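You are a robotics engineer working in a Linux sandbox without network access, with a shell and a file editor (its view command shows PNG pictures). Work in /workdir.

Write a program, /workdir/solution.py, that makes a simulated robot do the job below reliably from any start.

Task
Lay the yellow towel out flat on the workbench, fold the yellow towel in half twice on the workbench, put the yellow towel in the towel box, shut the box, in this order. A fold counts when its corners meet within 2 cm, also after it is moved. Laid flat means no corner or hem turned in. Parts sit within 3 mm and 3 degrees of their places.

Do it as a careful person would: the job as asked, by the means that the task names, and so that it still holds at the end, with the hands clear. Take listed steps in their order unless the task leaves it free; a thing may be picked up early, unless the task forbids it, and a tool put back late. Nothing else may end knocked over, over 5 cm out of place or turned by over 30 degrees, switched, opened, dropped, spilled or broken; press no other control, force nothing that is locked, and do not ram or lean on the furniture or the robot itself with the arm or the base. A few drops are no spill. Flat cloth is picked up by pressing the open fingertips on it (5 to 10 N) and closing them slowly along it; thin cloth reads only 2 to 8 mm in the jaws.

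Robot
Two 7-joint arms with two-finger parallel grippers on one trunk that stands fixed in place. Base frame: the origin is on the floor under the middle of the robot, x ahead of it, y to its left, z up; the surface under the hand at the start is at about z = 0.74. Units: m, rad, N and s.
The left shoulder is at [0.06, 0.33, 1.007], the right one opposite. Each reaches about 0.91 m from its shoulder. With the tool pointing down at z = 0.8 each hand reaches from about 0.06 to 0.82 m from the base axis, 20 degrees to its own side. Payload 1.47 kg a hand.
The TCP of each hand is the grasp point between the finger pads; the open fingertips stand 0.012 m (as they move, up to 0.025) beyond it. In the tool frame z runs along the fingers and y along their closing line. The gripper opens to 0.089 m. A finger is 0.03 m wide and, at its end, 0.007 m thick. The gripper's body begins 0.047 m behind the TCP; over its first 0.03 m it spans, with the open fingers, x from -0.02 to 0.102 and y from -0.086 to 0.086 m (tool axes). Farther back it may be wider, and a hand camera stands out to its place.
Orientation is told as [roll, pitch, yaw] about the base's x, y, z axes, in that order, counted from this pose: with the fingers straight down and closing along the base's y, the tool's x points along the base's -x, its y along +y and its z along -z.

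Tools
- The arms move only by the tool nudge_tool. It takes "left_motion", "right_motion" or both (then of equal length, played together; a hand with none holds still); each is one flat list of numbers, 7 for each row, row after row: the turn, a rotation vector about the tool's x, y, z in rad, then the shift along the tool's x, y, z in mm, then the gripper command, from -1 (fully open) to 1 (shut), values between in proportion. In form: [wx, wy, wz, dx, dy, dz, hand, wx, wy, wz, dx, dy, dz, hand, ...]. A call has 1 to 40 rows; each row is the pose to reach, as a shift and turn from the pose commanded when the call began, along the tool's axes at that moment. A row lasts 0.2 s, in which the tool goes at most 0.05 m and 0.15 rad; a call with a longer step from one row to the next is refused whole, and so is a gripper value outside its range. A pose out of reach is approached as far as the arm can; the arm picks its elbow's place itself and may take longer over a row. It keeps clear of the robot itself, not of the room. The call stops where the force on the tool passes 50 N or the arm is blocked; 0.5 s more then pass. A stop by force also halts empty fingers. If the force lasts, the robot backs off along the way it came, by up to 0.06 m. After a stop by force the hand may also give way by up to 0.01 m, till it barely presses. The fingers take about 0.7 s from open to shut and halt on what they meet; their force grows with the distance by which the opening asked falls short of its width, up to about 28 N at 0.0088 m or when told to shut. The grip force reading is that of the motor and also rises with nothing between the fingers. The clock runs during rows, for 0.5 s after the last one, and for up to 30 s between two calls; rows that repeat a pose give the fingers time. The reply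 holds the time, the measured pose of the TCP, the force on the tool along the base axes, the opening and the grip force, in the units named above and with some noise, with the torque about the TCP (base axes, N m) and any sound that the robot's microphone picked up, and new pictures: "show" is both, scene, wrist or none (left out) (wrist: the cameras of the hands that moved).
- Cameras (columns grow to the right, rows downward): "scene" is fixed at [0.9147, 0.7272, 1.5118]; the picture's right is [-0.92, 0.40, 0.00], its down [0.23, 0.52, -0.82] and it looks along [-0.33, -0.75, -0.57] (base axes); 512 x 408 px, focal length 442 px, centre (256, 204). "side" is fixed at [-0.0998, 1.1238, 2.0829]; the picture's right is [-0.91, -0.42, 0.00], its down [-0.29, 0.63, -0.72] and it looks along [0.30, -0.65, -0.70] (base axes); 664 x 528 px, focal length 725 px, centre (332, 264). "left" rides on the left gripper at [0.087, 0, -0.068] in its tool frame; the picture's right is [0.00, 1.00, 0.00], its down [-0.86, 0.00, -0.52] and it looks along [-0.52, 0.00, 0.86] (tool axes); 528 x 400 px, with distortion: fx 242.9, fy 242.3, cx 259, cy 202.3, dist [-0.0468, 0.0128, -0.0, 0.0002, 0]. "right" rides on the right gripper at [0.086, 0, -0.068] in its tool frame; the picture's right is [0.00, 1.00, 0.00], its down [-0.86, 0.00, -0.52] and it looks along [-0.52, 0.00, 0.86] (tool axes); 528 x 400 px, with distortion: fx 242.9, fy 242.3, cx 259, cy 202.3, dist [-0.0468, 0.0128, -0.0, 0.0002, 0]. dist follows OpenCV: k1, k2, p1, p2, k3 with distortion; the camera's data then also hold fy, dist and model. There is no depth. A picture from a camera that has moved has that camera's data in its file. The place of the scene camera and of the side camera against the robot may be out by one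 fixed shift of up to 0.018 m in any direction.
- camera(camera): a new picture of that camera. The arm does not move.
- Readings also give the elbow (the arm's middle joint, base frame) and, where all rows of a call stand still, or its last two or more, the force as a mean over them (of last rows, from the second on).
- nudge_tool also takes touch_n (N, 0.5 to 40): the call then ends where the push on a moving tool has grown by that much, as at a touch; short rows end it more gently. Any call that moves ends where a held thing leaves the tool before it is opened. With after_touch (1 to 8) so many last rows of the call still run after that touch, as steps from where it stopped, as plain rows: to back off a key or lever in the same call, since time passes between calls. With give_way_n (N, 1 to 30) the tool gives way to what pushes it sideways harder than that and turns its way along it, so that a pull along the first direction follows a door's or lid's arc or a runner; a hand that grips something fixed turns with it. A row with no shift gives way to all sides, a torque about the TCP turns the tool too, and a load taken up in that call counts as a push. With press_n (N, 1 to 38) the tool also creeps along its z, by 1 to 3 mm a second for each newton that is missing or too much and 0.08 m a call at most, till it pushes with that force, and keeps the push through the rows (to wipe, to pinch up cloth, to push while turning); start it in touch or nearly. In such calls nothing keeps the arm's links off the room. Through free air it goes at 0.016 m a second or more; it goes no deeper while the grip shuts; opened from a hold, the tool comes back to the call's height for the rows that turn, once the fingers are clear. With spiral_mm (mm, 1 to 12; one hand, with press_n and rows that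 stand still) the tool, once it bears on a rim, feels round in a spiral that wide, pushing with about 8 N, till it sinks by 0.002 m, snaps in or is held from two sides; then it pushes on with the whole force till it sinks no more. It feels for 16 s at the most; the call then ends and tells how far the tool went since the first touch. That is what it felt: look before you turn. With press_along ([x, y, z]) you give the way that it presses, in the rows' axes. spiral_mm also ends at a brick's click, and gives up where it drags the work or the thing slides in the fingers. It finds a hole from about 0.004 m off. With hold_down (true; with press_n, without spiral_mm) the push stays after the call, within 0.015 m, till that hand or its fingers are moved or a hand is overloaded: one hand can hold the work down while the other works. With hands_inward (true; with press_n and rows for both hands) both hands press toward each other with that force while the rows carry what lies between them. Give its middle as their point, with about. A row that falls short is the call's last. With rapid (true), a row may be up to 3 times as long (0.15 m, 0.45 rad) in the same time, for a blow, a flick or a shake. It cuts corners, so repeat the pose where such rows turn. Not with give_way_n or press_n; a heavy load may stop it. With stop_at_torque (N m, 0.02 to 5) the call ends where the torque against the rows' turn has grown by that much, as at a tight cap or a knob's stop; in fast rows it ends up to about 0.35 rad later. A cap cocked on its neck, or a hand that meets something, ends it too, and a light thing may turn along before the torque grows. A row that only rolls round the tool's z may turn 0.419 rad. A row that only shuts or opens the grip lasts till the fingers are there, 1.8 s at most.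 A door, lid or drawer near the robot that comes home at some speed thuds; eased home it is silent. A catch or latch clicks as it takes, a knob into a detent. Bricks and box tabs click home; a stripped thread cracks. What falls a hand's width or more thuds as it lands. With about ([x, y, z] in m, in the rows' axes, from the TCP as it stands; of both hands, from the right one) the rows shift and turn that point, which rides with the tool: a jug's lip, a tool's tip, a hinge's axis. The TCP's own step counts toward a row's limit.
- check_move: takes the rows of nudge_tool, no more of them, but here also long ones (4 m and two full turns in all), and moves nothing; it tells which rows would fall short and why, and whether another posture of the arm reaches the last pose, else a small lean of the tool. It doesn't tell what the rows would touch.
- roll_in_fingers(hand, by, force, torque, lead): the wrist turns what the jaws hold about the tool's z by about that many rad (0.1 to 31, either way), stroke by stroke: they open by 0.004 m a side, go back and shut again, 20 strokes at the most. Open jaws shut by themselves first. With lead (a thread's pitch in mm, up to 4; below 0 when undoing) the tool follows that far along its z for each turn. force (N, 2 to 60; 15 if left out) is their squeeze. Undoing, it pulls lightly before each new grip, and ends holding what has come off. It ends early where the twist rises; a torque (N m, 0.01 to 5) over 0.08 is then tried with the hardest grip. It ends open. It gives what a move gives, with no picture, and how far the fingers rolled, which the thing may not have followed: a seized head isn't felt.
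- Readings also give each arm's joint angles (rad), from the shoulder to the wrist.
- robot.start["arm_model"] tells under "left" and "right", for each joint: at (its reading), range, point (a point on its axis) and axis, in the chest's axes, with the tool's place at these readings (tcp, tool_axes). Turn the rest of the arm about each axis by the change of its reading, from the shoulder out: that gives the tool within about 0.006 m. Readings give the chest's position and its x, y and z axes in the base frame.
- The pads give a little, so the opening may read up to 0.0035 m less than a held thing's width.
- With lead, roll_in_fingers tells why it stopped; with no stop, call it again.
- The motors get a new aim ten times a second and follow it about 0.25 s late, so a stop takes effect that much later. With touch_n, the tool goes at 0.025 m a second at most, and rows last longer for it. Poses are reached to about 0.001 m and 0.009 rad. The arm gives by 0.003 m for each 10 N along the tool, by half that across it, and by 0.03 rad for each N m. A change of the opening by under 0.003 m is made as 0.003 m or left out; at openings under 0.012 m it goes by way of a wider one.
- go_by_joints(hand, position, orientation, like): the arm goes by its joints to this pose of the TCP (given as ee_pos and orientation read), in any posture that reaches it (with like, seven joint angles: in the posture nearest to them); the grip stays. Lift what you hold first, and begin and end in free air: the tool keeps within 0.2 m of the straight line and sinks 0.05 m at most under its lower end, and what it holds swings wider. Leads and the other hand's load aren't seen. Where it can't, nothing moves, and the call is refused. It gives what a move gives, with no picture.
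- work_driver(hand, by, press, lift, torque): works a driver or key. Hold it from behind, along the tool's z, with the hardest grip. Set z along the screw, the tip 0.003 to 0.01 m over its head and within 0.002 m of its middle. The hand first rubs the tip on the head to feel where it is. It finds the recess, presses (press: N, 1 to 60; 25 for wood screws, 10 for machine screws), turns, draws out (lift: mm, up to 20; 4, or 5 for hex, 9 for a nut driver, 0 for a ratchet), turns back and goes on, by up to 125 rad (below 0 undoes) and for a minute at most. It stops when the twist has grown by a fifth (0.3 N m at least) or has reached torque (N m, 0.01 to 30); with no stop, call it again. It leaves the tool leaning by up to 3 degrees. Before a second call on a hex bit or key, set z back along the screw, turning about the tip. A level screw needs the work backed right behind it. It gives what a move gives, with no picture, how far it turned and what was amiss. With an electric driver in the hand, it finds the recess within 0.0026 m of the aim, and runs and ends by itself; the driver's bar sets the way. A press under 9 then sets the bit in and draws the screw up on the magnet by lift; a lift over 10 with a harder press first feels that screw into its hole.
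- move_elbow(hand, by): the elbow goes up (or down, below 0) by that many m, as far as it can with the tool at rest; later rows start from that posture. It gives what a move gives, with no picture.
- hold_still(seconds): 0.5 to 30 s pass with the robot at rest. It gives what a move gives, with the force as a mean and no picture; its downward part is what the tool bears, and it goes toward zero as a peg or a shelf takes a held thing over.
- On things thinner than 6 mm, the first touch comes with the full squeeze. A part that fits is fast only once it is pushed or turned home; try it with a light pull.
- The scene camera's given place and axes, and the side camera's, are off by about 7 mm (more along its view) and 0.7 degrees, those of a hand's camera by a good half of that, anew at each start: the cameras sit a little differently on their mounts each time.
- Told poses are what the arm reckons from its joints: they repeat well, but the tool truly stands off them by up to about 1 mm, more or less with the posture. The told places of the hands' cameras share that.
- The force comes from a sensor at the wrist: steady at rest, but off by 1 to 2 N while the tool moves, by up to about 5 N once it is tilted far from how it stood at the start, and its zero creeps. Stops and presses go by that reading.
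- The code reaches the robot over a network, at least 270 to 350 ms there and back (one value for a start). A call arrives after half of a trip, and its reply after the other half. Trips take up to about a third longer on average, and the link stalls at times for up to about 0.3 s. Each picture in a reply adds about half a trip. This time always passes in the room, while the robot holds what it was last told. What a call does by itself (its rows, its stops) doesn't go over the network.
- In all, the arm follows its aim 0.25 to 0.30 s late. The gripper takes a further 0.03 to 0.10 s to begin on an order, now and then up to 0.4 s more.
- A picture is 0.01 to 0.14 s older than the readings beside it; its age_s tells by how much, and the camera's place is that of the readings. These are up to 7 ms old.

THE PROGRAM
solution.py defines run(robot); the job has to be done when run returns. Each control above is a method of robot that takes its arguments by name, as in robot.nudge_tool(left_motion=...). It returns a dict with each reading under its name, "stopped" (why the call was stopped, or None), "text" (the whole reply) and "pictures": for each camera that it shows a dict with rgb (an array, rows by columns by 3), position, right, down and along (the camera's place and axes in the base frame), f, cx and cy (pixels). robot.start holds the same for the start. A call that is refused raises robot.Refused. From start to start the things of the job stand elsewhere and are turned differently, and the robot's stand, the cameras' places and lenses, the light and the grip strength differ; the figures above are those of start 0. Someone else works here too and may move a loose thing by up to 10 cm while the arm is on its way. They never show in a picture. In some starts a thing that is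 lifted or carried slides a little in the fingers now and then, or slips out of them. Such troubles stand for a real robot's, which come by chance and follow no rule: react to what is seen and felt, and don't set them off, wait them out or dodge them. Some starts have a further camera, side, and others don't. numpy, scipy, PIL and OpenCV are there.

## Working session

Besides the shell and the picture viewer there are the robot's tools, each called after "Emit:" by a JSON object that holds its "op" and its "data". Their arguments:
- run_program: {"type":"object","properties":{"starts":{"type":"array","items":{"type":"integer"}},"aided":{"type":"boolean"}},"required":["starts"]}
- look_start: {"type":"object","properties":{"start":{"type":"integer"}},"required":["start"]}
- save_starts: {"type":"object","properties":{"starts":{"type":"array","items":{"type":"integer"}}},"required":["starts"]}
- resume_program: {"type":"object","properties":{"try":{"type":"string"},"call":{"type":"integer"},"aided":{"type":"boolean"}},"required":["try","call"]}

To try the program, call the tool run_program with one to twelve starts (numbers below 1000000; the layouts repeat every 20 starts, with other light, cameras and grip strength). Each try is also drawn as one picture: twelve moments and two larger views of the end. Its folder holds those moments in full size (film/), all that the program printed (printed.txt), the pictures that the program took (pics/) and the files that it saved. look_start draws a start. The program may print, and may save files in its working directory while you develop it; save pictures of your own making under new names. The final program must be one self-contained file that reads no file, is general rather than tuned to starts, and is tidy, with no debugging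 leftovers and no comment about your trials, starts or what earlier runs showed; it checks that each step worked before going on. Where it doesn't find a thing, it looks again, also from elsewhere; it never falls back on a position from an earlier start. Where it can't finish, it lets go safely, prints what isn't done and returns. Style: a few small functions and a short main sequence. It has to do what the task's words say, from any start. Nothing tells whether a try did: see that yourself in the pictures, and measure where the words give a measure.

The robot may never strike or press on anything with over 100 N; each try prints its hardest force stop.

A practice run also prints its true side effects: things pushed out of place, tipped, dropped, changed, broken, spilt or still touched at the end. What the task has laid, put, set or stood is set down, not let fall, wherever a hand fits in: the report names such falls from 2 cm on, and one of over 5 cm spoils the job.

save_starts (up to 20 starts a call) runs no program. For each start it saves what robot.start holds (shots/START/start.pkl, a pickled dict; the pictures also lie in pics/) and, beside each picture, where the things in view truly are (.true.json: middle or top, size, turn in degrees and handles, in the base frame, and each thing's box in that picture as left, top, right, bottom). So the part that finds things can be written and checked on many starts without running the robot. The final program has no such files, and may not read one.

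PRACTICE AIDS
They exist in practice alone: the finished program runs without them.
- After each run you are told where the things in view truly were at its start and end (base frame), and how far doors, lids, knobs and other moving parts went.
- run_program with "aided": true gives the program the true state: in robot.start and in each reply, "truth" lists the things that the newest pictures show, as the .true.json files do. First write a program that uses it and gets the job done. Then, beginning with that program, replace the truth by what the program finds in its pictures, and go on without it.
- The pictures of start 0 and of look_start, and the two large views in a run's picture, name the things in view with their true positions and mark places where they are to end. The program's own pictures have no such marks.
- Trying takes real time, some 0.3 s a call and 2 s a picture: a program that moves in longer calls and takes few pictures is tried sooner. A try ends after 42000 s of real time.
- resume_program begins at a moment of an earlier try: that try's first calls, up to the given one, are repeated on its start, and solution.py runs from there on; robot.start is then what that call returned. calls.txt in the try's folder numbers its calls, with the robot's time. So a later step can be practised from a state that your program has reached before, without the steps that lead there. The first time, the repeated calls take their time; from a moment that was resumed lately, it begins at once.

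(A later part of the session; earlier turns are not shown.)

```bash
cd /workdir; cat src/d_flat.py src/f_lid.py; cat dev/dbg.py
```

```text
# ---------------------------------------------------------------- laying the towel flat

PINCH = 0.048         # opening with which a corner is pinched


def pinch(rig, spots, heap=False):
    """Presses open fingertips on the cloth at each hand's (xy, yaw) and closes them along it; of a heap it takes the top."""
    gap, highest = (0.06, BENCH + 0.08) if heap else (PINCH, BENCH + 0.025)
    rig.travel({h: pose(xy, highest + tip_length(gap), yaw, gap) for h, (xy, yaw) in spots.items()})
    for hand in spots:
        rig.touch_down(hand, BENCH + tip_length(gap) - 0.006)
    if not heap:
        rig.press(spots, 7)

    def closing(p):
        wiggle = 0.001 * along(p[3])
        return [changed(p, xy=p[:2] + wiggle * (k % 2), gap=gap * share, rise=tip_length(gap * share) - tip_length(gap) - 0.0025)
                for k, share in enumerate((1, 1, 0.85, 0.7, 0.55, 0.4, 0))]

    rig.play({h: closing(rig.aim[h]) for h in spots})
    if not all(map(rig.holds, spots)):
        raise Trouble("the fingers found no cloth")


def carry(rig, ways, speed=0.22, **options):
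    """Moves hands that hold the cloth, and checks that they still do."""
    touched = rig.move(ways, speed, **options)
    if not all(map(rig.holds, ways)):
        raise Trouble("the cloth slipped from the fingers")
    return touched


def trail(rig, site, hand, xy, yaw, heap=False):
    """Hangs the towel from one point and draws it down onto the bench; returns where it let go."""
    start, end = site.origin + np.array({"left": ((0.36, 0.14), (0.03, 0.06)), "right": ((0.31, 0.17), (0.03, -0.14))}[hand])
    yaw += half_turns(hand, (xy, yaw), (start, yaw), (end, yaw))
    pinch(rig, {hand: (xy, yaw)}, heap)
    level = changed(rig.aim[hand], lean=(0, 0))
    carry(rig, {hand: [changed(level, z=0.98), changed(level, xy=start, z=1.24)]}, rest=2)
    carry(rig, {hand: [changed(level, xy=start, z=0.79 + np.linalg.norm(end - start)), changed(level, xy=end, z=0.785)]})
    rig.set_gap([hand], 0.05)
    return end


def both_at(x, middle, spacing, z, yaws):
    return {h: pose((x, middle + SIDE[h] * spacing / 2), z, yaws[h], 0) for h in HANDS}


def in_turn(stations):
    return {h: [station[h] for station in stations] for h in HANDS}


def spread(rig, site, left, right):
    """Lifts two corners, pulls the cloth taut between them and draws it down onto the bench."""
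    spots, yaws = {}, {}
    for hand, corner, partner in (("left", left, right), ("right", right, left)):
        xy, yaw = corner_grip(site, hand, corner)
        inward = heading(partner.tip - corner.tip)
        across = inward + wrapped(yaw - inward, np.pi)
        turn = wrapped(-SIDE[hand] * 0.75 * np.pi - across)
        yaw += half_turns(hand, (xy, yaw), (vec(site.near, site.middle + SIDE[hand] * 0.17), yaw + turn))
        spots[hand], yaws[hand] = (xy, yaw), yaw + turn
    pinch(rig, spots)
    spacing = min(np.linalg.norm(spots["left"][0] - spots["right"][0]) - 0.025, 0.38)
    up = {h: changed(rig.aim[h], lean=(0, 0), rise=0.06) for h in HANDS}
    carry(rig, in_turn([up, both_at(site.near + 0.22, site.middle, spacing, 1.06, yaws)]))
    carry(rig, in_turn([both_at(site.near + 0.22, site.middle, 0.40, 1.06, yaws)]), 0.025, touch_n=2)
    spacing = min(rig.aim["left"][1] - rig.aim["right"][1] - 0.008, 0.38)
    way = ((0.38, 1.06), (0.28, 0.98), (0.13, 0.80), (0.03, 0.775))
    stations = [both_at(site.near + x, site.middle, spacing, z, yaws) for x, z in way]
    carry(rig, in_turn(stations[:1]), 0.15)
    carry(rig, in_turn(stations[1:]))
    rig.set_gap(HANDS, 0.05)


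def square_corners(patch):
    """The outermost points of a rectangle that lies about square to the robot: near left, near right, far right, far left."""
    ring = ring_of(patch.outline)
    return np.array([ring[np.argmax(ring @ way)] for way in ((-1, 1), (-1, -1), (1, -1), (1, 1))])


def is_flat(patch):
    quad = square_corners(patch)
    sides = np.linalg.norm(quad - np.roll(quad, -1, 0), axis=1) / np.tile(TOWEL, 2)
    crisp = [c.tip for c in corners_of(patch.outline) if c.blunt < 0.009 and abs(c.opening - np.pi / 2) < 0.38]
    beside_wood = patch.view.shows("wood", patch.middle + 1.06 * (ring_of(patch.outline) - patch.middle), BENCH + LAYER).sum() > 10
    return (patch.area > 0.95 * TOWEL.prod() and sides.min() > 0.93 and sides.max() < 1.05 and not beside_wood
            and all(any(np.linalg.norm(q - tip) < 0.012 for tip in crisp) for q in quad))


def corner_grip(site, hand, corner):
    """Where and with what yaw a hand can pinch a corner, if it can."""
    xy = corner.tip + 0.02 * corner.inward
    if 0.23 < np.linalg.norm(xy - SHOULDER[hand][:2]) < 0.755 and xy[0] > site.near - 0.035:
        for turn in (0, 0.4, -0.4, 0.8, -0.8, 1.2, -1.2):
            closing = along(heading(corner.inward) + turn)
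            if site.room_for(xy, closing, PINCH):
                return xy, closing_yaw(closing)


def best_pair(site, patch):
    """The two tips that are most like the ends of a long hem, or else of a diagonal."""
    pairs = []
    for left, right in combinations(sorted(corners_of(patch.outline), key=lambda c: -c.tip[1]), 2):
        length = np.linalg.norm(left.tip - right.tip)
        if length > 0.32 and left.tip[1] - right.tip[1] > 0.2 and corner_grip(site, "left", left) and corner_grip(site, "right", right):
            pairs.append((left.flaw + right.flaw + 2.5 * (length > 1.08 * TOWEL[0]), left, right))
    return min(pairs, key=lambda pair: pair[0])[1:] if pairs else None


def thickest_point(patch):
    ring = ring_of(patch.outline, 0.005).astype(np.float32)
    grid = patch.middle + 0.01 * np.mgrid[-15:16, -15:16].reshape(2, -1).T
    return max(grid, key=lambda xy: cv2.pointPolygonTest(ring, tuple(map(float, xy)), True))


def lay_flat(rig, site):
    """Opens the towel step by step, till it lies flat."""
    tangled, areas, released, misses = True, [], site.origin, 0
    patch = find_towel(rig, site.towel)
    for _ in range(20):
        if is_flat(patch):
            return patch
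        tips = [c for c in corners_of(patch.outline) if corner_grip(site, "right", c)]
        pair = best_pair(site, patch)
        try:
            if tangled or not (tips or pair):
                xy = thickest_point(patch)
                released, areas = trail(rig, site, nearer_hand(xy), xy, np.pi / 2, heap=True), []
            elif pair:
                spread(rig, site, *pair)
            else:
                tip = max(tips, key=lambda c: np.linalg.norm(c.tip - released) - 0.015 * c.flaw)
                released = tip.tip
                released = trail(rig, site, "right", *corner_grip(site, "right", tip))
            misses = 0
        except Trouble as trouble:
            misses += 1
            recover(rig, site, trouble)
        site.towel = site.origin + (0.17, 0)
        patch = find_towel(rig, site.towel, "right")
        if not site.is_free(patch.view):
            site.box = find_box(rig, site.box)
            site.survey(rig)
            make_room(rig, site)
            patch = find_towel(rig, patch.middle)
        areas.append(patch.area / TOWEL.prod())
        tangled = misses > 2 or len(areas) > 4 and max(areas[-3:]) < max(areas[:-3]) + 0.05
    raise Trouble("the towel does not come to lie flat")


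def recover(rig, site, trouble):
    """Sets down on the free strip whatever is still held, and opens the hands."""
    print("Trying again:", trouble)
    for hand in HANDS:
        if holds_lid(rig, hand):
            now = rig.aim[hand]
            set_lid_down(rig, hand, changed(now, xy=(now[0], max(now[1], site.middle + 0.05)), rise=0.015, lean=(0, 0)))
    holding = [h for h in HANDS if rig.holds(h) and rig.aim[h][2] > 0.80]
    if len(holding) == 1:
        idle = other(holding[0])
        rig.move({idle: [changed(rig.aim[idle], gap=0.05, rise=0.05), rig.parked(idle)]})
    if holding:
        down = {h: changed(rig.aim[h], xy=site.origin + (0.06, SIDE[h] * 0.14), lean=(0, 0)) for h in holding}
        over = {h: changed(p, xy=p[:2] + (0.2, 0), z=max(p[2], 0.95)) for h, p in down.items()}
        rig.move({h: [over[h], changed(down[h], z=0.79)] for h in holding})
    shut = [h for h in HANDS if rig.aim[h][6] < 0.03]
    if shut:
        rig.set_gap(shut, 0.045)


# ---------------------------------------------------------------- the lid

def holds_lid(rig, hand):
    return rig.aim[hand][6] == 0 and abs(rig.gap(hand) - KNOB) < 0.005


def take_lid(rig, hand, place, highest=LID_TOP):
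    """Feels for the plate beside the knob and grips the knob; returns the hand's pose."""
    yaw = grip_yaw(hand, place)
    rig.travel({hand: pose(place, highest + tip_length(0.06) + 0.035, yaw, 0.06)})
    if not rig.touch_down(hand, LID_TOP + tip_length(0.06) - 0.005, 3) or rig.aim[hand][2] > highest + tip_length(0.06) + 0.008:
        raise Trouble("the fingers did not come down beside the knob")
    at = pose(place, rig.aim[hand][2] + 0.002 + tip_length(KNOB) - tip_length(0.06), yaw, 0.06)
    rig.play({hand: [at, at, changed(at, gap=0)]})
    if not holds_lid(rig, hand):
        raise Trouble("the fingers missed the knob")
    return rig.aim[hand]


def set_lid_down(rig, hand, over):
    carry(rig, {hand: [changed(rig.aim[hand], z=over[2]), over]}, 0.15)
    rig.touch_down(hand, BENCH + 0.03, 7)
    rig.set_gap([hand], 0.06)


def shift_lid(rig, site, goal):
    """The left hand sets the lid down elsewhere on the bench."""
    site.lid = find_lid(rig, "left", site.lid)
    at = take_lid(rig, "left", site.lid)
    set_lid_down(rig, "left", changed(at, xy=goal[:2], yaw=at[3] + wrapped(goal[2] - site.lid[2], np.pi), rise=0.04))
    site.lid = find_lid(rig, "left", goal)


def free_box(rig, site):
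    """Lays the lid back on the bench if it has fallen on the box or against it."""
    yaw = grip_yaw("right", site.box)
    knobs = look_at(rig, "right", site.box[:2] + (0, 0.13), 1.08, yaw).knobs(RIM)
    if knobs and np.linalg.norm(knobs[0] - site.box[:2]) < 0.28:
        knobs = look_at(rig, "right", knobs[0] + 0.11 * along(yaw), 1.08, yaw).knobs(RIM) or knobs
        at = take_lid(rig, "right", vec(*knobs[0], site.box[2]), RIM + 0.025)
        site.lid = vec(site.box[0] - 0.01, site.box[1] + 0.37, site.box[2])
        set_lid_down(rig, "right", changed(at, xy=site.lid[:2], z=RIM + 0.11))


def make_room(rig, site):
    """Moves the lid aside if the towel could not be spread between it and the box."""
    if footprint(site.lid)[:, 1].min() - site.right < TOWEL[0] + 0.10:
        goals = [vec(site.lid[0] - back, site.right + TOWEL[0] + 0.12 + BOX[0] / 2, np.pi / 2) for back in (0, 0.02, 0.04)]
        shift_lid(rig, site, min(goals, key=lambda goal: overlap(footprint(goal), site.tray)))


def lid_in_hand(rig, yaw, drop):
    """Centre, yaw, height and slopes of the held lid's top, which is expected by drop under the TCP."""
    position = rig.measured("right")[0]
    top = position[2] - drop
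    patch = max(rig.look("right").patches("wood", top), key=lambda p: len(p.slopes), default=None)
    if patch is not None and holds_lid(rig, "right"):
        seen, share = fit_block(patch, vec(*position[:2], yaw), (top - PLATE, top), 0.02)
        if share > 0.85 and np.linalg.norm(seen[:2] - position[:2]) < 0.02 and abs(seen[3]) < 0.02:
            return seen + vec(0, 0, 0, top, 0, 0)
    raise Trouble("the lid does not sit as it should")


def seat_lid(rig, box, see):
    """Lines the held lid up with the box, lowers it and eases it off any rim that it rides on."""
    beside = 0.02 * along(rig.aim["right"][3] + np.pi)
    for _ in range(3):
        lid, now = see(), rig.aim["right"]
        shift, turn = box[:2] + beside - lid[:2], wrapped(box[2] - lid[2], np.pi)
        now = changed(now, xy=rig.measured("right")[0][:2] + shift, yaw=now[3] + turn, lean=now[4:6] - lid[4:])
        if np.linalg.norm(shift) < 0.002 and max(abs(turn), *abs(lid[4:])) < 0.012:
            break
        carry(rig, {"right": [now]}, 0.08, rest=1)
    seated = changed(now, xy=now[:2] - beside, rise=RIM + PLATE - lid[3])
    for _ in range(4):
        carry(rig, {"right": [changed(seated, rise=0.011)]}, 0.08, rest=1)
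        rig.move({"right": [changed(seated, rise=-0.004)]}, speed=0.025, touch_n=4)
        rig.press(["right"], 4)
        lid = see()
        if lid[3] + np.abs(lid[4:]) @ BOX / 2 < RIM + PLATE + 0.0035:
            return
        seated[:2] -= 0.0015 * unit(lid[4:])
    raise Trouble("the lid does not sink into the box")


def shut_box(rig, site):
    """Takes the lid by its knob and seats it on the box."""
    if np.linalg.norm(site.lid[:2] - SHOULDER["right"][:2]) > 0.67:
        shift_lid(rig, site, vec(site.box[0] - 0.03, max(site.middle + 0.05, -0.1), np.pi / 2))
        site.box = find_box(rig, site.box)
    box, site.lid = site.box, find_lid(rig, "right", site.lid)
    at = take_lid(rig, "right", site.lid)
    drop = at[2] - LID_TOP
    bias = (lid_in_hand(rig, site.lid[2], drop) - vec(0, 0, 0, LID_TOP, 0, 0)) * vec(0, 0, 0, 1, 0, 0)
    over = pose(box[:2] + (0, 0.02), at[2] + RIM - BENCH + 0.025, grip_yaw("right", box), 0)
    turned = changed(over, xy=box[:2] + (0, 0.31), z=at[2] + 0.04)
    carry(rig, {"right": [changed(at, rise=0.04), turned, changed(over, xy=box[:2] + (0, 0.24))]}, 0.18)
    carry(rig, {"right": [over]}, 0.15, rest=1)
    seat_lid(rig, box, lambda: lid_in_hand(rig, box[2], drop) - bias)
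    rig.set_gap(["right"], 0.06)

import time
np.set_printoptions(precision=4, suppress=True, linewidth=200)
_log = open('log.txt', 'w', buffering=1); _print = print
def print(*a, **k): _print(*a, file=_log, **k)
_Rig = Rig
class Rig(_Rig):
    def __init__(s, robot):
        s.truth = {}; s.t0 = time.time(); s.note(robot.start); s.elbow = 0
        _Rig.__init__(s, robot)
    def note(s, r):
        for t in r.get('truth') or []: s.truth[t['name']] = t
    def play(s, paths, **kw):
        try: return _Rig.play(s, paths, **kw)
        finally:
            s.elbow = min(s.elbow, s.reply['right_elbow'][1])
            extra = [l for l in s.reply['text'].split('\n') if not l.startswith(('time_s', 'left_', 'right_', 'chest')) and 'joints allow' not in l and 'as much as was asked' not in l]
            if extra: print('   !!', s.reply['time_s'], ' | '.join(extra)); s.say('after')
    def swing(s, hand, goal):
        print('   swing', hand, goal); r = _Rig.swing(s, hand, goal); s.say(f'swung {r}', [hand]); return r
    def press(s, hands, force):
        z = [s.measured(h)[0][2] for h in hands]; _Rig.press(s, hands, force); print('    press', F([s.measured(h)[0][2] - a for h, a in zip(hands, z)]), [round(s.force(h)[2], 1) for h in hands])
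    def look(s, cam):
        r = s.robot.camera(camera=cam); s.note(r)
        if cam in HANDS:
            d = np.array(r[cam + '_ee_pos']) - s.reply[cam + '_ee_pos'] if cam + '_ee_pos' in r else A(0, 0, 0)
            if np.linalg.norm(d) > 0.0007: print('   settle', d)
        return View(r['pictures'][cam], s.mount.get(cam, np.zeros(6)))
    def say(s, tag, hands=HANDS):
        r = s.reply; f = lambda v, n=3: str(np.round(v, n).tolist()).replace(' ', '')
        print(f"[{tag}] t={r['time_s']} wall={time.time()-s.t0:.0f} elb={s.elbow:.2f}", *[f"| {h[0]} {f(r[h+'_ee_pos'])} w={r[h+'_grip_width']} j={f(r[h+'_joint angles'],1)}" for h in hands])
    def towel(s, cam=None):
        if cam: s.look(cam)
        t = s.truth.get('yellow towel')
        if not t: return
        C = np.array(t['own_corners'])
        print('    true', str(t['own_corners']).replace(' ', ''), 'top', t['top_z'], 'open', t['lies_open'], *([] if np.ptp(C[:, :2], axis=0).max() < 0.07 else [[round(1000 * np.linalg.norm(C[a] - C[b])) for a, b in ((0, 1), (2, 3), (1, 2), (3, 0), (0, 2), (1, 3))]]),
              *([] if np.ptp(C[:, :2], axis=0).max() >= 0.07 else ['REL', str(np.round(1000 * (C[np.argsort(C[:, 2])] - C[np.argmin(C[:, 2])])[1:]).astype(int).tolist()).replace(' ', ''), 'MAX', round(1000 * max(np.linalg.norm((a - b)[:2]) for a in C for b in C))])); return t
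A = vec; PI = np.pi
def _wrap(name, after):
    f = globals().get(name)
    if f is None: return
    def g(*a, **k):
        r = f(*a, **k); after(r, *a, **k); return r
    globals()[name] = g
def _before(name, before):
    f = globals().get(name)
    if f is None: return
    def g(*a, **k):
        before(*a, **k); return f(*a, **k)
    globals()[name] = g
_wrap('find_towel', lambda p, rig, *a: (rig.say('towel', []), print(f'    seen a={p.area/TOWEL.prod():.3f} size={p.size} mid={p.middle} clear={p.clear.mean():.2f}', *[f'({c.tip[0]:.3f},{c.tip[1]:.3f})f{c.flaw:.1f}{_which(rig, c.tip)}' for c in corners_of(p.outline)]), rig.towel()))
for _n, _t in (('find_lid', 'towel box lid'), ('find_box', 'towel box')):
    _wrap(_n, lambda p, rig, *a, _n=_n, _t=_t: print('   ', _n[5:], p, 'true', {k: v for k, v in rig.truth.get(_t, {}).items() if k in ('centre', 'top', 'yaw', 'tilt')}))
def _which(rig, xy):
    t = rig.truth.get('yellow towel')
    if not t: return ''
    d = np.linalg.norm(np.array(t['own_corners'])[:, :2] - xy, axis=1); return f'c{np.argmin(d)}@{1000*d.min():.0f}'
_before('spread', lambda rig, site, l, r: print('== spread', *[f'({c.tip[0]:.2f},{c.tip[1]:.2f})f{c.flaw:.1f} {_which(rig, c.tip)}' for c in (l, r)], f'len {np.linalg.norm(l.tip - r.tip):.3f}'))
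_before('trail', lambda rig, site, hand, xy, yaw, heap=False: print('== trail', hand, 'heap' if heap else 'tip', np.round(xy, 2), _which(rig, xy)))
_wrap('fit_mount', lambda r, *a: print('    mount', *r))
_wrap('rectangle_of', lambda r, *a: print('    quad', str(np.round(r, 3).tolist()).replace(' ', '')))
_wrap('pinch', lambda r, rig, spots, *a: rig.say('pinched', list(spots)))
_wrap('edge_pinch', lambda r, rig, *a, **k: rig.say('edge pinched', ['right']))
_wrap('carry', lambda r, rig, ways, *a, **k: rig.say('carried' + (' taut' if r else ''), list(ways)))
_before('recover', lambda rig, *a: rig.say('RECOVER'))
for _n in ('fold_lengthwise', 'fold_across', 'stow', 'shift_lid', 'shut_box', 'free_box'): _before(_n, lambda *a, _n=_n, **k: print('==', _n))
_wrap('lid_in_hand', lambda r, rig, *a: print('    in hand', r, 'tcp', rig.measured('right')[0], 'F', rig.force('right'), {k: v for k, v in rig.truth.get('towel box lid', {}).items() if k in ('centre', 'yaw', 'tilt')}))
_wrap('stowed_packet', lambda r, rig, *a: (print('== stowed', bool(r)), rig.towel()))
_wrap('make_room', lambda r, rig, site: print('    site', site.near, site.right, site.left, site.middle))

F = lambda v: str(np.round(1000 * np.array(v)).astype(int).tolist()).replace(' ', '')
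def corners(rig, tag, ident=False):
    t = rig.truth.get('yellow towel')
    if not t: return
    C = np.array(t['own_corners'])
    if ident or not hasattr(rig, 'ids'): rig.ids = [np.argmax(C[:, :2] @ w) for w in ((-1, 1), (-1, -1), (1, -1), (1, 1))]
    C = C[rig.ids]
    if tag == 'flat':
        ac = unit((C[0] + C[3] - C[1] - C[2])[:2])
        print('@flat shear', F([(C[0] - C[3])[:2] @ ac, (C[1] - C[2])[:2] @ ac]), 'z', F(C[:, 2] - .743), 'yaw', round(np.degrees(np.arctan2(*ac)), 1), 'open', t['lies_open'], 'top', F(t['top_z'] - .746)); return
    if tag.startswith('box'): C = np.column_stack([-C[:, 1], C[:, 0], C[:, 2]])
    rel = ['A2', F(C[0] - C[3])] + (['B2-B1', F(C[1] - C[2])] if np.linalg.norm(C[2] - C[3]) > 0.15 else ['B2', F(C[1] - C[3]), 'B1', F(C[2] - C[3]), 'MAX', F(max(np.linalg.norm((a - b)[:2]) for a in C for b in C))])
    print(f'@{tag:6s}', *rel, 'zA1', F(C[3, 2] - .743), 'top', F(t['top_z'] - .746), f't={rig.reply["time_s"]:.0f}')
_before('smooth_corners', lambda rig, *a: corners(rig, 'flat', True))
_before('fold_lengthwise', lambda rig, *a: corners(rig, 'flat', True))
_find = find_towel
def find_towel(rig, near, hand=None, layers=1):
    p = _find(rig, near, hand, layers)
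    if layers > 1: corners(rig, f'fold{layers // 2}'); print('@  size', F(p.size), f'fill {p.area / p.size.prod():.3f}')
    return p
_wrap('scoop', lambda r, rig, ways: print('@  jaws', F([rig.gap(h) for h in ways])))
_before('lay_down', lambda rig, ends, *a, **k: print('@  jaws end', F([rig.gap(h) for h in ends])))
_wrap('draw_near', lambda r, rig, p: r is not p and print('@draw_near'))
_wrap('bulge_at', lambda r, *a: print('    bulge', F(r)))

_wrap('find_box', lambda r, rig, *a: rig.truth.get('yellow towel') and np.linalg.norm(np.mean(rig.truth['yellow towel']['own_corners'], 0)[:2] - r[:2]) < 0.17 and corners(rig, 'box'))

def _th(r, rig, xy, outward, floor):
    t = rig.truth.get('yellow towel')
    print('@  probe', 'box' if floor else 'bench', f'{1000 * r:.1f}', *([] if not t else ['reach', F([(c - xy) @ outward for c in np.array(t['own_corners'])[rig.ids][[3, 0, 1, 2], :2] if np.linalg.norm(c - xy) < .2])]))
_wrap('thickness_at', _th)
_before('pack_towel', lambda rig, site: print('@cycle', F([DEPTH[1], INSET['left'], INSET['right'], DEPTH[2], DEPTH[4]])))
_wrap('shut_box', lambda r, rig, site: (rig.travel({}), rig.look('right'), print('@shut', {k: v for k, v in rig.truth.get('towel box lid', {}).items() if k in ('centre', 'yaw', 'tilt')}, rig.truth.get('towel box', {}).get('centre'), 't', rig.reply['time_s'])))
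```

```bash
cd /workdir; cat dev/reg3.py dev/cyc.py; ls runs | tail -30; python3 dev/reg3.py 063 065 069
```

```text
import glob,re,sys,numpy as np
I=lambda v: ' '.join(f'{x:3.0f}' for x in np.ravel(v))
rows=[]
for f in sorted(sum((glob.glob(f'/workdir/runs/{a}_*/log.txt') for a in sys.argv[1:]),[])):
    st=re.search(r'start(\d+)',f)[1]
    for c in open(f).read().split('@cycle')[1:]:
        if '== stow\n' not in c or '@box ' not in c.split('== stow\n')[1]: continue
        tr=lambda s,k: np.array(eval(re.findall(r'true (\[\[\S+)',s)[k]))*1000
        C=tr(c.split('== fold_lengthwise')[0],-1); ids=[np.argmax(C[:,:2]@w) for w in ((1,1),(-1,1),(-1,-1),(1,-1))]
        a,b=c.split('== stow\n'); C=tr(a,-1)[ids]; Q=np.array(eval(re.findall(r'quad (\S+)',b)[0]))
        ac=Q[3]-Q[2]; ac/=np.linalg.norm(ac); ah=np.array([ac[1],-ac[0]])
        h=np.array(eval(re.findall(r'carried.*?r (\S+)',b)[0]))[:2]*1000+100*ac
        j=[eval(x)[0] for x in re.findall(r'jaws (?:end )?(\[.*\])',b)]
        P=lambda l:np.array([eval(x)[:2] for x in re.findall(r'\[.*?\]',l)])
        f2=P(re.findall(r'@fold2.*',a)[-1]); bx=P(re.findall(r'@box .*',b)[0]); t=re.findall(r'\[towel\] t=(\S+)',a)[-1]
        rows.append((((C[:,:2]-h)@ac)[0],st,t.rjust(6),'depth',I((C[:,:2]-h)@ac),'| hem',I((C[:,:2]-h)@ah),'| z',I(C[:,2]-743),'|',j,'| change',' ,'.join(I(x) for x in bx-f2) if len(bx)==3 else 'LOST'))
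for r in sorted(rows): print(*r[1:])
import glob,re,sys
for f in sorted(glob.glob(f'/workdir/runs/{sys.argv[1]}_*/log.txt'),key=lambda f:int(re.search(r'start(\d+)',f)[1])):
    st=re.search(r'start(\d+)',f)[1]; T=open(f).read()
    for c in T.split('@cycle')[1:]:
        L=c.split('\n'); o=[st.rjust(2),L[0].strip()]; seq=''; flat=None
        for l in L[1:]:
            if l.startswith('== spread'): seq+='S'
            elif l.startswith('== trail'): seq+='H' if 'heap' in l else 'T'
            elif l.startswith('Trying'):
                w={'no cloth':'n','slipped':'s','layers':'m','reach':'r','no longer':'f','first fold':'W','neatly':'B','second fold':'P','missed the knob':'k','left the tool':'s'}; k=[v for a,v in w.items() if a in l]; k=k[0] if k else '?'+l[14:50]
                if flat: o.append('!'+k)
                else: seq+=k
            elif l.startswith('@flat'):
                m=re.match(r'@flat shear (\S+) z (\S+)',l)
                if not flat: o.append(f'n{len(re.findall("[SHT]",seq))}'+''.join(re.findall(r'[sr]|[?]',seq))); o.append(''); flat=len(o)-1
                o[flat]=f'sh{m[1]}'
            elif l.startswith('@fold1'): m=re.match(r'@fold1 +A2 (\S+) B2-B1 (\S+)',l); o.append('F1 '+(re.sub(r',-?\d+\]',']',m[1]+m[2]) if m else '??'))
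            elif l.startswith('@boxend'): o.append('END '+(re.findall(r'MAX (\d+)',l) or ['?'])[0])
            elif l.startswith('@fold2') and any(x.startswith('F2') for x in o): o.append('~'+(re.findall(r'MAX (\d+)',l) or ['?'])[0])
            elif l.startswith(('@fold2','@box')): o.append(('F2 ' if 'fold' in l else 'BOX ')+''.join(re.sub(r',-?\d+\]',']',x) for x in re.findall(r'\[.*?\]',l))+' '+(re.findall(r'MAX (\d+)',l) or ['?'])[0])
            elif l.startswith('@  jaws'): o.append(('>' if 'end' in l else 'j')+re.search(r'\[(.*)\]',l)[1])
            elif l.startswith('@  meet'): o.append('OK' if 'True' in l else 'NO')
            elif l.startswith('@draw'): o.append('DRAW')
            elif 'probe' in l: o.append('p'+l.split()[3]+(f'({min(eval(l.split()[5]))})' if 'reach' in l else ''))
            elif l.startswith('@shut'): o.append('SHUT '+l[6:].replace("'",'').replace(' ',''))
        print(' '.join(o).replace(' >','>').replace('][','|').replace('[','').replace(']',''), '' if flat else seq)
063_start79
064_start73
065_start61
065_start63
065_start65
065_start71
065_start72
065_start75
065_start77
065_start78
065_start80
065_start82
065_start89
065_start94
066_start80
067_start94
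068_start80
069_start80
069_start83
069_start84
069_start85
069_start86
069_start87
069_start88
069_start89
069_start90
069_start91
069_start94
069_start96
070_start80
79  697.0 depth  21  27  46  30 | hem  20  15  11  18 | z   0   5  10  16 | [14, 10] | change LOST
82  853.2 depth  24  20  43  19 | hem  30  33  18  35 | z   0   6  17  15 | [14, 8] | change  -7   2 , -5   8 , -7  13
63  983.6 depth  25  25  42  39 | hem  27  21  29  33 | z   0   5  10  16 | [13, 9] | change LOST
94 1117.5 depth  25  25  44  34 | hem  26  27  28  34 | z   0   6  10  18 | [17, 13] | change   1  -3 , -1  -8 ,  2 -12
89  371.8 depth  27  30  44  34 | hem  23  26  32  33 | z   0   5  10  20 | [12, 10] | change   0  13 , -3  10 , -8  14
66  592.3 depth  27  25  45  31 | hem  32  29  21  32 | z   0   6   9  21 | [17, 13] | change   1   0 ,  4  -5 ,  2  -7
75 1013.6 depth  28  34  42  27 | hem  31  27  33  28 | z   0   2  13  17 | [17, 12] | change   1   2 , -2   1 , -3  -1
67  289.4 depth  28  29  43  26 | hem  18  18  18  12 | z   1   7  13  18 | [16, 12] | change  -4  -5 , -8  -3 , -7  -4
61  655.1 depth  28  30  41  24 | hem  26  30  35  34 | z   0   6  14  17 | [18, 13] | change   0  -4 ,  0  -6 ,  0  -6
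73  631.3 depth  29  34  43  34 | hem  30  29  32  26 | z   0   5  15  19 | [15, 13] | change  -3   5 , -8   2 ,-10   4
80  673.3 depth  29  24  42  38 | hem  32  24  28  31 | z   0   6   7  14 | [12, 10] | change  16  52 , 17  50 , 15  54
76  474.1 depth  29  24  47  32 | hem  18  20  15  20 | z   0   6   9  18 | [15, 8] | change LOST
64  328.0 depth  29  35  43  43 | hem  18  18  19  11 | z   0   6  14  20 | [16, 12] | change  -8   1 , -5  -6 , -3  -5
94  774.0 depth  30  24  47  38 | hem  21  18  19  30 | z   0   6   8  21 | [10, 9] | change   0  11 , -6  11 , -3  13
80 1223.5 depth  31  32  36  42 | hem  26  27  32  28 | z   0   6  11  17 | [15, 11] | change  -8  17 ,-11  18 , -9  15
68  731.3 depth  31  30  45  27 | hem  28  33  32  36 | z   0   5  13  20 | [17, 13] | change  -3  -3 , -7  -1 , -9  -4
82  369.4 depth  31  28  43  40 | hem  19  24  32  29 | z   0   4   5  13 | [16, 10] | change LOST
71  767.0 depth  31  35  44  28 | hem  32  32  33  27 | z   0   5  16  18 | [16, 12] | change  -3   5 , -5   0 , -8   0
77  547.1 depth  31  32  31  42 | hem  31  29  36  29 | z   0   5  12  11 | [16, 12] | change  -2   2 , -3  -3 , -4  -3
94  360.9 depth  31  34  44  25 | hem  24  23  33  32 | z   0   5  13  16 | [13, 10] | change LOST
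72  984.9 depth  32  33  45  38 | hem  23  24  24  33 | z   0   5  13  18 | [16, 13] | change   2 -10 , -3  -5 ,  0  -9
67  605.5 depth  33  34  41  34 | hem  19  18  21  20 | z   0   7  15  20 | [16, 12] | change  -2  -4 , -4  -3 , -7  -4
89  950.3 depth  33  35  45  35 | hem  26  26  30  32 | z   0   6  15  21 | [12, 10] | change   2  29 ,  5  25 ,  4  26
74  731.8 depth  33  29  45  34 | hem  17  11  11  19 | z   0   6  14  18 | [17, 12] | change   1   4 ,  2   2 ,  3  -4
65  340.6 depth  35  33  47  27 | hem  30  31  24  24 | z   2   8  19  23 | [17, 13] | change  -1  -1 ,  3  -1 ,  3   0
80  319.3 depth  36  41  44  35 | hem  31  30  34  26 | z   0   5  16  20 | [12, 11] | change   2  32 ,  1  31 ,  5  29
65 1223.6 depth  36  40  39  37 | hem  30  30  32  23 | z   0   6  14  21 | [16, 13] | change  -4   7 , -4   8 , -6   8
61  304.5 depth  36  40  43  36 | hem  31  32  33  25 | z   0   6  15  25 | [16, 13] | change  -7   6 , -5   5 ,-10   7
78  336.9 depth  36  38  44  38 | hem  29  31  35  35 | z   0   5  15  20 | [14, 10] | change -10  22 ,-11  23 ,-12  28
72  287.3 depth  37  34  45  30 | hem  30  33  27  30 | z   0   7  17  22 | [16, 13] | change  -3   2 , -2   6 ,  0   5
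79  327.3 depth  37  44  45  41 | hem  23  19  23  18 | z   0   2  15  20 | [16, 12] | change  -1   2 , -4   2 , -5   3
68  425.8 depth  37  37  46  33 | hem  13  10   5  18 | z   0   6  16  16 | [14, 10] | change  -1  27 ,  0  29 ,  2  26
75  330.8 depth  38  37  47  42 | hem  32  29  29  29 | z   0   6  15  20 | [17, 14] | change  -3  -1 , -5   2 ,  2   1
69  337.7 depth  39  43  39  32 | hem  18  14  15   3 | z   0   4  17  23 | [15, 13] | change   0   4 , -3   7 ,  2   8
71  427.0 depth  39  35  47  30 | hem  31  25  26  33 | z   0   6  11  20 | [17, 13] | change  -3   3 , -1   3 ,  0   5
87 1021.9 depth  40  43  57  43 | hem  30  29  28  34 | z   0   5  13  19 | [17, 12] | change  12   3 , 19  -6 , 15   9
72  617.0 depth  40  38  42  42 | hem  20  22  32  29 | z   0   6  12  19 | [13, 11] | change LOST
83  944.5 depth  40  35  56  37 | hem  28  32  18  28 | z   0   7  13  20 | [17, 13] | change  -3   1 ,  0   7 , -1   8
73  287.9 depth  40  39  39  34 | hem  32  32  34  32 | z   0   6  14  19 | [15, 13] | change  -3   5 , -8   5 , -8   5
65  693.8 depth  42  40  46  32 | hem  30  24  28  28 | z   0   6  12  20 | [18, 15] | change   4   0 ,  5  -3 ,  9  -3
61 1158.7 depth  43  38  45  33 | hem  34  32  31  32 | z   2   7  14  20 | [16, 14] | change  -6   7 ,-10  12 , -7  11
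70  637.2 depth  44  46  45  35 | hem  19  30  26  25 | z   1   8  13  22 | [14, 12] | change   0   8 ,  3   8 ,  3  12
75  673.0 depth  44  45  42  36 | hem  28  27  33  28 | z   0   6  10  25 | [18, 14] | change  -3   8 , -5   7 , -7   9
70  275.9 depth  45  44  47  43 | hem  18  14  13   8 | z   2   8  13  26 | [15, 13] | change  -2   7 , -5   6 , -1   6
80  806.0 depth  46  52  58  51 | hem  26  26  29  29 | z   0   6  12  21 | [17, 14] | change  -4   8 , -6  12 , -6  20
77  911.9 depth  46  43  43  34 | hem  27  27  32  32 | z   0   6  11  22 | [14, 12] | change  -1   2 , -3   2 , -1   6
91  896.1 depth  46  41  58  41 | hem  29  27  22  33 | z   0   6  16  19 | [16, 12] | change  -7   6 , -6   5 , -6   3
76  836.3 depth  47  43  47  35 | hem  30  33  30  14 | z   0   5  13  21 | [15, 12] | change   0   3 , -2  -2 ,  0   4
86 1137.2 depth  47  51  55  47 | hem  32  32  31  26 | z   0   6  16  20 | [19, 15] | change  -8  18 , -7  14 , -4  20
94  343.9 depth  47  43  57  40 | hem  32  31  27  34 | z   0   6  15  21 | [16, 13] | change  -2   3 ,  1   1 ,  3   2
64  668.5 depth  47  38  47  43 | hem  28  24  17  30 | z   0   6   9  19 | [16, 13] | change  -4   6 , -2  11 ,  2   7
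88  325.1 depth  48  50  57  52 | hem  31  35  36  30 | z   0   5  14  19 | [19, 13] | change  -5   6 , -5   5 , -5   9
69  650.0 depth  48  44  43  38 | hem  16  11  19  15 | z   0   6  13  20 | [14, 12] | change  -9   5 , -7   2 , -3   6
90  758.3 depth  48  51  53  46 | hem  30  27  30  27 | z   0   5  12  25 | [18, 13] | change  -2   5 , -4   4 , -5  11
86  311.7 depth  48  47  53  44 | hem  35  33  34  34 | z   1   7  17  20 | [16, 12] | change  13   0 , 11   5 , 12  11
94  806.7 depth  48  51  57  45 | hem  33  32  32  29 | z   0   6  16  19 | [18, 14] | change  -5   6 , -1   0 , -1   5
96  282.6 depth  51  54  56  47 | hem  31  33  27  28 | z   0   5  17  20 | [16, 14] | change  -2  11 ,  4   8 , -2  12
85  655.8 depth  51  54  54  51 | hem  31  32  35  27 | z   0   9  16  22 | [16, 13] | change   0  11 ,  2  13 ,  4  15
91  435.3 depth  52  51  48  51 | hem  32  32  30  26 | z   0  10  15  23 | [17, 14] | change  -4  13 , -9  15 ,-12  17
84  576.9 depth  52  47  57  42 | hem  33  33  23  32 | z   0   6  16  22 | [17, 14] | change   0   7 , -1  11 ,  2   8
80  543.2 depth  52  55  55  46 | hem  30  31  30  30 | z   2   8  16  21 | [20, 15] | change   7  -3 , 11  -3 , 16   6
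89  467.3 depth  54  51  58  46 | hem  31  32  24  30 | z   0   6  10  20 | [18, 14] | change  -6   5 , -4   1 , -3   5
96  595.2 depth  55  60  55  46 | hem  26  24  34  28 | z   0   6  14  22 | [17, 14] | change   0 -17 , -6  11 , -2  14
84  983.2 depth  56  54  60  56 | hem  30  22  24  34 | z   0   6  11  17 | [16, 14] | change  -2   2 , -1   5 ,  1   6
85  960.5 depth  57  58  56  54 | hem  19  16  32  29 | z   0   5  12  24 | [19, 16] | change -14  36 ,-16  38 ,-10  38
96  935.9 depth  57  57  54  49 | hem  30  28  34  33 | z   0   6  13  25 | [18, 15] | change -13  10 ,-13  13 ,-11  19
88  647.8 depth  59  49  57  49 | hem  30  25  27  33 | z   0   6  16  22 | [19, 16] | change  -8  34 , -3  27 ,  5  29
```

```bash
cd /workdir; python3 dev/cyc.py 069 | grep BOX | cut -c1-330; python3 dev/cyc.py 065 | grep BOX | sed 's/.*F2/F2/' | cut -c1-230
```

```text
80 38,1,12,58,117 n12s sh-3,17 j7,5>7,5 F1 -1,2|5,12 j9>8 F2 1,2|0,2|-2,-9 11 p15.4(26) p14.5(4) p14.7(9) OK ~9 j20>15 BOX 8,0|11,0|17,0 17 p17.3(36) !?stopped in row 5 (right hand): the f 
80 38,1,12,58,117 n3 sh-11,10 j8,5>6,5 F1 -1,5|6,16 j8>8 F2 0,6|3,13|1,5 13 p15.9(25) p13.7(3) p15.2(4) OK ~13 j17>14 BOX -4,14|-3,25|-3,26 26 p15.1(9) p11.8(-13) p13.8(6) NO END 27 
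83 38,1,12,50,104 n4 sh-12,3 j5,5>5,5 F1 0,-1|-2,1 j9>8 F2 5,-4|-10,14|-1,-8 24 p14.3(17) p10.0(-5) p11.8(-1) NO ~26 j17>13 BOX 2,-4|-10,23|-1,5 30 p14.1(12) p6.9(-10) p11.6(3) NO END 30 SHUT {centre:0.467,-0.536,0.805,yaw:90.0,tilt:0}0.467,-0.535,0.767t1056.4 
84 38,1,12,50,117 n12 sh-2,11 j6,3>6,3 F1 -1,-5|-2,9 j10>9 F2 1,-5|-9,5|0,-12 19 p14.1(23) p13.3(1) p13.7(5) OK ~17 j17>14 BOX 0,2|-11,16|1,-2 22 p14.7(20) !?stopped in row 5 (right hand): the f 
84 38,1,12,58,117 n7 sh-1,6 j8,9>4,9 F1 -7,-10|-3,14 j8>8 F2 -9,-2|-7,4|3,-2 12 p15.0(34) p14.0(12) p12.4(3) NO ~12 j16>14 BOX -10,0|-7,9|5,6 16 p14.9(30) p13.6(8) p11.4(-2) NO END 18 !s SHUT {centre:0.484,-0.585,0.805,yaw:91.0,tilt:0}0.484,-0.587,0.767t1109.4 
85 38,1,12,50,104 n4 sh-13,4 j5,4>5,4 F1 -2,1|8,14 j8>7 F2 0,2|3,1|-7,-3 11 p15.0(32) p14.3(10) p14.0(3) OK ~9 j16>13 BOX 1,14|6,16|0,14 17 p15.6(24) p14.3(2) p13.9(7) OK END 18 
85 38,1,12,50,104 n4 sh-16,-8 j6,5>6,5 F1 -1,0|5,18 j8>8 F2 -2,2|12,-2|7,-4 15 p14.3(36) p13.7(14) p12.3(-3) OK ~16 j19>16 BOX -17,38|-4,36|-1,35 42 p16.5(2) p11.8(-20) p14.3(-8) NO END 43 !s BOX -17,39|-5,37|-1,37 43 !s !k 
86 38,1,12,50,104 n5 sh-2,3 j6,7>6,7 F1 -2,-2|4,10 j9>8 F2 -1,-1|-1,4|-2,-7 11 p14.9(25) p13.5(3) p14.0(12) OK ~9 j16>12 BOX 12,-1|10,10|12,7 14 p16.4(28) p13.3(6) p12.9(-1) NO END 15 
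86 38,1,12,58,117 n12 sh-1,0 j5,6>5,6 F1 0,5|6,9 j9>8 F2 1,4|-1,8|-6,0 9 p15.2(31) p14.2(9) p13.9(8) OK ~9 j19>15 BOX -8,22|-8,22|-10,20 23 p18.0(17) !?stopped in row 5 (right hand): the f 
87 38,1,12,58,117 n8 sh-8,2 j6,5>6,5 F1 -1,1|1,7 j9>9 F2 -1,1|-2,16|2,1 16 p14.1(24) p12.3(2) p12.6(11) OK ~17 j17>12 BOX 11,6|16,11|19,12 22 p22.2(28) p39.6(6) p12.5(-6) NO END 25 BOX 10,5|14,10|23,10 25 SHUT {centre:0.469,-0.485,0.805,yaw:90.0,tilt:0}0.468,-0.485,0.767t1161.6 
88 38,1,12,58,117 n5 sh-9,1 j4,5>4,4 F1 4,1|10,12 j11>8 F2 4,3|3,10|-3,3 10 p14.3(30) p14.1(8) p14.0(8) OK ~11 j19>13 BOX -1,9|-1,15|-6,13 15 p13.8(24) p12.6(2) p13.3(8) OK END 17 
88 38,1,12,50,104 n4 sh0,15 j4,7>3,7 F1 -4,-12|0,15 j10>8 F2 -5,-9|-3,-2|0,-13 13 p13.9(25) p12.7(3) p13.0(7) OK ~11 j19>16 BOX -13,24|-6,25|8,19 27 p17.8(15) !?stopped in row 5 (right hand): the f 
89 38,1,12,50,117 n5 sh-5,5 j8,3>4,3 F1 1,-4|2,16 j10>7 F2 1,-3|-8,4|-4,-11 16 p14.2(25) p13.1(3) p13.2(6) OK ~13 j18>14 BOX -5,2|-11,5|-5,-3 12 p14.7(31) p13.3(9) p13.1(4) OK END 14 
90 38,1,12,58,117 n13 sh-12,-2 j5,7>5,6 F1 -2,2|2,12 j9>7 F2 -2,3|0,4|-4,-4 9 p15.9(27) p14.6(5) p14.5(7) OK ~8 j18>13 BOX -5,8|-4,9|-8,9 12 p15.1(27) p14.7(5) p15.0(6) OK END 14 
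91 38,1,12,50,104 n9s sh-9,-6 j5,5>5,5 F1 -2,-2|1,20 j8>7 F2 1,-2|-1,-5|-5,-4 6 p14.1(30) p13.4(8) p13.4(8) OK ~6 j17>14 BOX -3,12|-10,11|-17,16 23 p14.4(22) p12.4(0) p12.6(-2) OK END 25 
91 38,1,12,50,104 n9 sh-8,16 j8,6>3,6 F1 -3,-7|3,10 j10>8 F2 -3,-5|-8,10|1,-8 20 p14.5(21) p9.8(-1) p12.7(4) NO ~20 j16>12 BOX -9,1|-14,16|-2,-2 22 p14.1(20) p9.4(-2) p12.4(0) NO END 21 
94 38,1,12,50,117 n6 sh5,14 j5,5>5,5 F1 -3,-5|2,10 j10>8 F2 -2,-3|-5,11|-1,-9 20 p13.1(20) p8.6(-2) p11.8(10) NO ~18 j16>13 BOX -3,-1|-3,11|5,-5 18 p13.7(21) p8.9(-1) p11.6(8) NO END 17 
94 38,1,12,58,117 n9 sh-8,4 j7,5>7,5 F1 0,2|2,6 j9>8 F2 -1,3|-1,8|-5,-3 12 p13.4(29) p12.4(7) p12.8(11) OK ~12 j18>14 BOX -6,9|-2,9|-5,2 11 p13.3(30) !?stopped in row 5 (right hand): the f 
96 38,1,12,58,117 n4 sh-14,8 j6,5>6,3 F1 2,2|-4,5 j14>13 F2 2,2|-5,3|-4,-6 10 p14.6(26) p13.2(4) p13.5(8) OK ~9 j16>14 BOX 0,14|0,13|-4,8 14 p14.7(22) p13.2(0) p13.5(11) OK END 14 
96 38,1,12,50,104 n4 sh-20,-4 j6,8>5,7 F1 0,4|7,9 j9>7 F2 0,5|9,-1|1,-10 15 p14.4(26) p13.0(4) p13.1(5) OK ~14 j17>14 BOX -1,-12|2,11|0,5 23 p17.6(13) !?stopped in row 5 (right hand): the f 
96 38,1,12,50,117 n5 sh-15,-7 j5,6>5,6 F1 -2,0|2,17 j8>7 F2 -2,0|4,-4|1,-9 9 p14.8(31) p14.3(9) p13.8(9) OK ~9 j18>15 BOX -15,10|-9,10|-8,11 18 p14.6(27) !?stopped in row 5 (right hand): the f 
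F2 1,3|1,6|-9,-4 14 p14.9(28) p13.8(6) p13.5(3) OK ~11 j16>13 BOX -6,10|-3,12|-16,6 17 p14.1(26) p12.6(4) p13.2(0) OK END 15 
F2 4,1|8,12|7,-8 20 p14.5(15) p10.1(-7) p12.5(5) NO ~17 j18>13 BOX 4,-2|8,7|9,-10 17 p14.1(18) p11.2(-4) p12.3(6) NO END 15 
F2 -1,-5|-4,1|-2,-13 14 p14.3(22) p11.6(0) p13.3(10) NO ~12 j16>14 BOX -7,2|-13,14|-8,1 19 p15.2(24) p13.7(2) p13.3(4) OK END 18 !k !s SHUT {centre:0.417,-0.536,0.805,yaw:90.0,tilt:0}0.417,-0.535,0.767t1304.2 
F2 -6,-1|1,15|2,10 17 p14.5(22) p11.4(0) p12.3(3) NO ~19 j13>9 BOX 211,82|-7,-1 ? END ? 
F2 1,-2|-6,11|-7,-9 20 p13.9(18) p9.4(-4) p13.2(5) NO ~20 j17>13 BOX 0,-3|-3,11|-3,-8 19 p13.7(18) p9.4(-4) p13.1(12) NO END 18 
F2 -7,-3|-3,3|-3,-13 16 p13.6(24) p11.3(2) p13.2(7) NO ~14 j18>15 BOX -2,-2|3,1|8,-13 15 p14.6(24) p12.2(2) p12.3(3) NO END 14 
F2 0,4|2,2|-9,0 11 p14.5(30) p13.5(8) p13.1(3) OK ~9 j16>13 BOX -4,11|-2,11|-13,9 16 p14.7(25) p13.3(3) p13.6(2) OK END 16 BOX -4,11|-2,10|-12,10 16 SHUT {centre:0.469,-0.436,0.805,yaw:-90.0,tilt:0}0.467,-0.435,0.767t1360.6 
F2 -6,-4|-4,8|-1,-11 19 p13.7(23) p12.4(1) p12.8(7) OK ~18 j17>13 BOX -9,-1|-5,11|2,-4 17 p14.2(24) p11.9(2) p12.3(4) NO END 17 
F2 0,4|0,13|-7,-6 20 p13.4(22) p10.0(0) p13.0(7) NO ~17 j16>12 BOX -3,9|-5,13|-13,-3 18 p14.0(24) p10.9(2) p13.0(3) NO END 17 
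F2 2,-2|-5,8|-2,-9 17 p14.1(22) p13.2(0) p13.7(8) OK ~15 j16>13 BOX 0,-1|-5,14|0,-2 17 p14.8(22) p13.5(0) p13.7(11) OK END 17 
F2 2,-2|12,1|8,1 12 p15.1(35) p13.9(13) p13.3(3) OK ~12 j13>11 BOX 180,107|-5,5 ? END ? 
F2 2,1|2,13|8,6 13 p14.9(27) p13.0(5) p12.7(4) OK ~13 j16>13 BOX 3,-9|-1,8|10,-3 17 p15.7(22) p13.3(0) p12.9(4) NO END 18 BOX 3,-8|0,10|12,0 18 !s !s SHUT {centre:0.517,-0.485,0.805,yaw:90.0,tilt:0}0.517,-0.485,0.767t1156.6 
F2 -3,0|-4,9|-6,3 10 p15.3(31) p14.5(9) p14.1(8) OK ~10 j17>14 BOX -6,-2|-8,11|-1,5 14 p14.8(25) p13.6(3) p13.2(7) OK END 13 
F2 -1,0|6,-2|-2,-9 11 p14.8(30) p14.2(8) p13.7(5) OK ~9 j18>14 BOX -4,9|0,5|-7,1 10 p15.1(30) p14.0(8) p14.1(5) OK END 10 
F2 -5,6|1,13|-5,-3 17 p14.8(22) p13.4(0) p13.7(7) OK ~16 j17>12 BOX -4,8|-1,15|-6,-2 18 p14.4(20) p10.0(-2) p13.1(7) NO END 16 BOX -5,9|-1,16|-4,0 16 !s !s !s 
F2 -2,1|5,0|-3,10 13 p14.5(27) p13.7(5) p13.8(6) OK ~13 j16>12 BOX -4,3|2,-3|-6,8 14 p15.1(24) p13.2(2) p13.3(7) OK END 13 
F2 0,-4|5,-4|5,-16 17 p14.9(23) p14.2(1) p13.4(6) OK ~13 j14>12 BOX -1,-1|2,-1|5,-6 8 p15.9(32) p14.6(10) p13.9(7) OK END 8 SHUT {centre:0.469,-0.636,0.805,yaw:90.0,tilt:0}0.468,-0.635,0.767t1031.6 
F2 2,1|6,6|4,0 8 p14.0(32) p13.4(10) p12.6(8) OK ~10 j14>10 BOX -8,24|-5,31|-6,30 31 p13.6(7) p10.5(-15) p11.2(5) NO END 33 
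F2 -1,5|3,9|-7,-2 15 p15.4(27) p14.2(5) p14.2(3) OK ~13 j12>11 BOX 1,37|4,40|0,28 40 p15.1(-5) p10.6(-27) p12.9(10) NO END 41 
F2 -7,-5|-5,13|-3,7 18 p15.7(18) p12.5(-4) p14.1(5) NO ~18 j12>10 BOX 9,46|11,62|13,63 64 p12.3(-34) p10.4(-56) p10.8(0) NO END 65 
F2 1,1|6,5|0,9 9 p15.5(28) p13.6(6) p14.8(6) OK ~11 j15>11 BOX -7,18|-5,24|-8,26 27 p15.4(9) p12.6(-13) p14.3(7) NO END 29 SHUT {centre:0.47,-0.585,0.805,yaw:90.0,tilt:0}0.469,-0.585,0.767t1339.8 
F2 3,-3|13,13|9,7 19 p14.3(22) p11.6(0) p12.8(1) NO ~18 j16>10 BOX 152,82|0,6 ? END ? 
F2 1,-4|-13,16|1,-8 28 p14.1(14) p6.8(-8) p11.7(0) NO ~29 j14>8 BOX -4,-2|-17,27|-2,8 32 p14.1(8) p6.2(-14) p9.6(-1) NO END 32 
F2 4,3|9,17|8,5 19 p14.1(22) p11.1(0) p11.8(3) NO ~20 j12>10 BOX 4,16|7,27|3,21 28 p14.5(12) p11.3(-10) p12.5(7) NO END 28 
F2 0,0|6,11|4,0 13 p14.2(29) p12.4(7) p12.9(6) OK ~13 j12>10 BOX 2,31|10,37|10,28 38 p13.0(1) p10.7(-21) p11.6(2) NO END 40 SHUT {centre:0.416,-0.535,0.805,yaw:90.0,tilt:0}0.417,-0.535,0.767t1060.1 
F2 0,2|7,13|7,-7 20 p13.1(19) p8.8(-3) p11.0(8) NO ~19 j13>10 BOX 216,97|-6,23 ? END ? 
F2 -3,-6|0,16|9,2 22 p13.7(19) p10.0(-3) p11.5(3) NO ~23 j10>9 BOX -3,5|-7,28|7,20 29 p14.0(10) p8.2(-12) p11.0(2) NO END 30 
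F2 0,0|0,18|6,6 18 p13.6(20) p10.5(-2) p11.3(11) NO ~19 j17>13 BOX 2,-3|0,11|9,-3 17 p13.4(23) p10.2(1) p11.1(8) NO END 14 SHUT {centre:0.466,-0.581,0.805,yaw:90.0,tilt:0}0.466,-0.581,0.767t1232.4 
```

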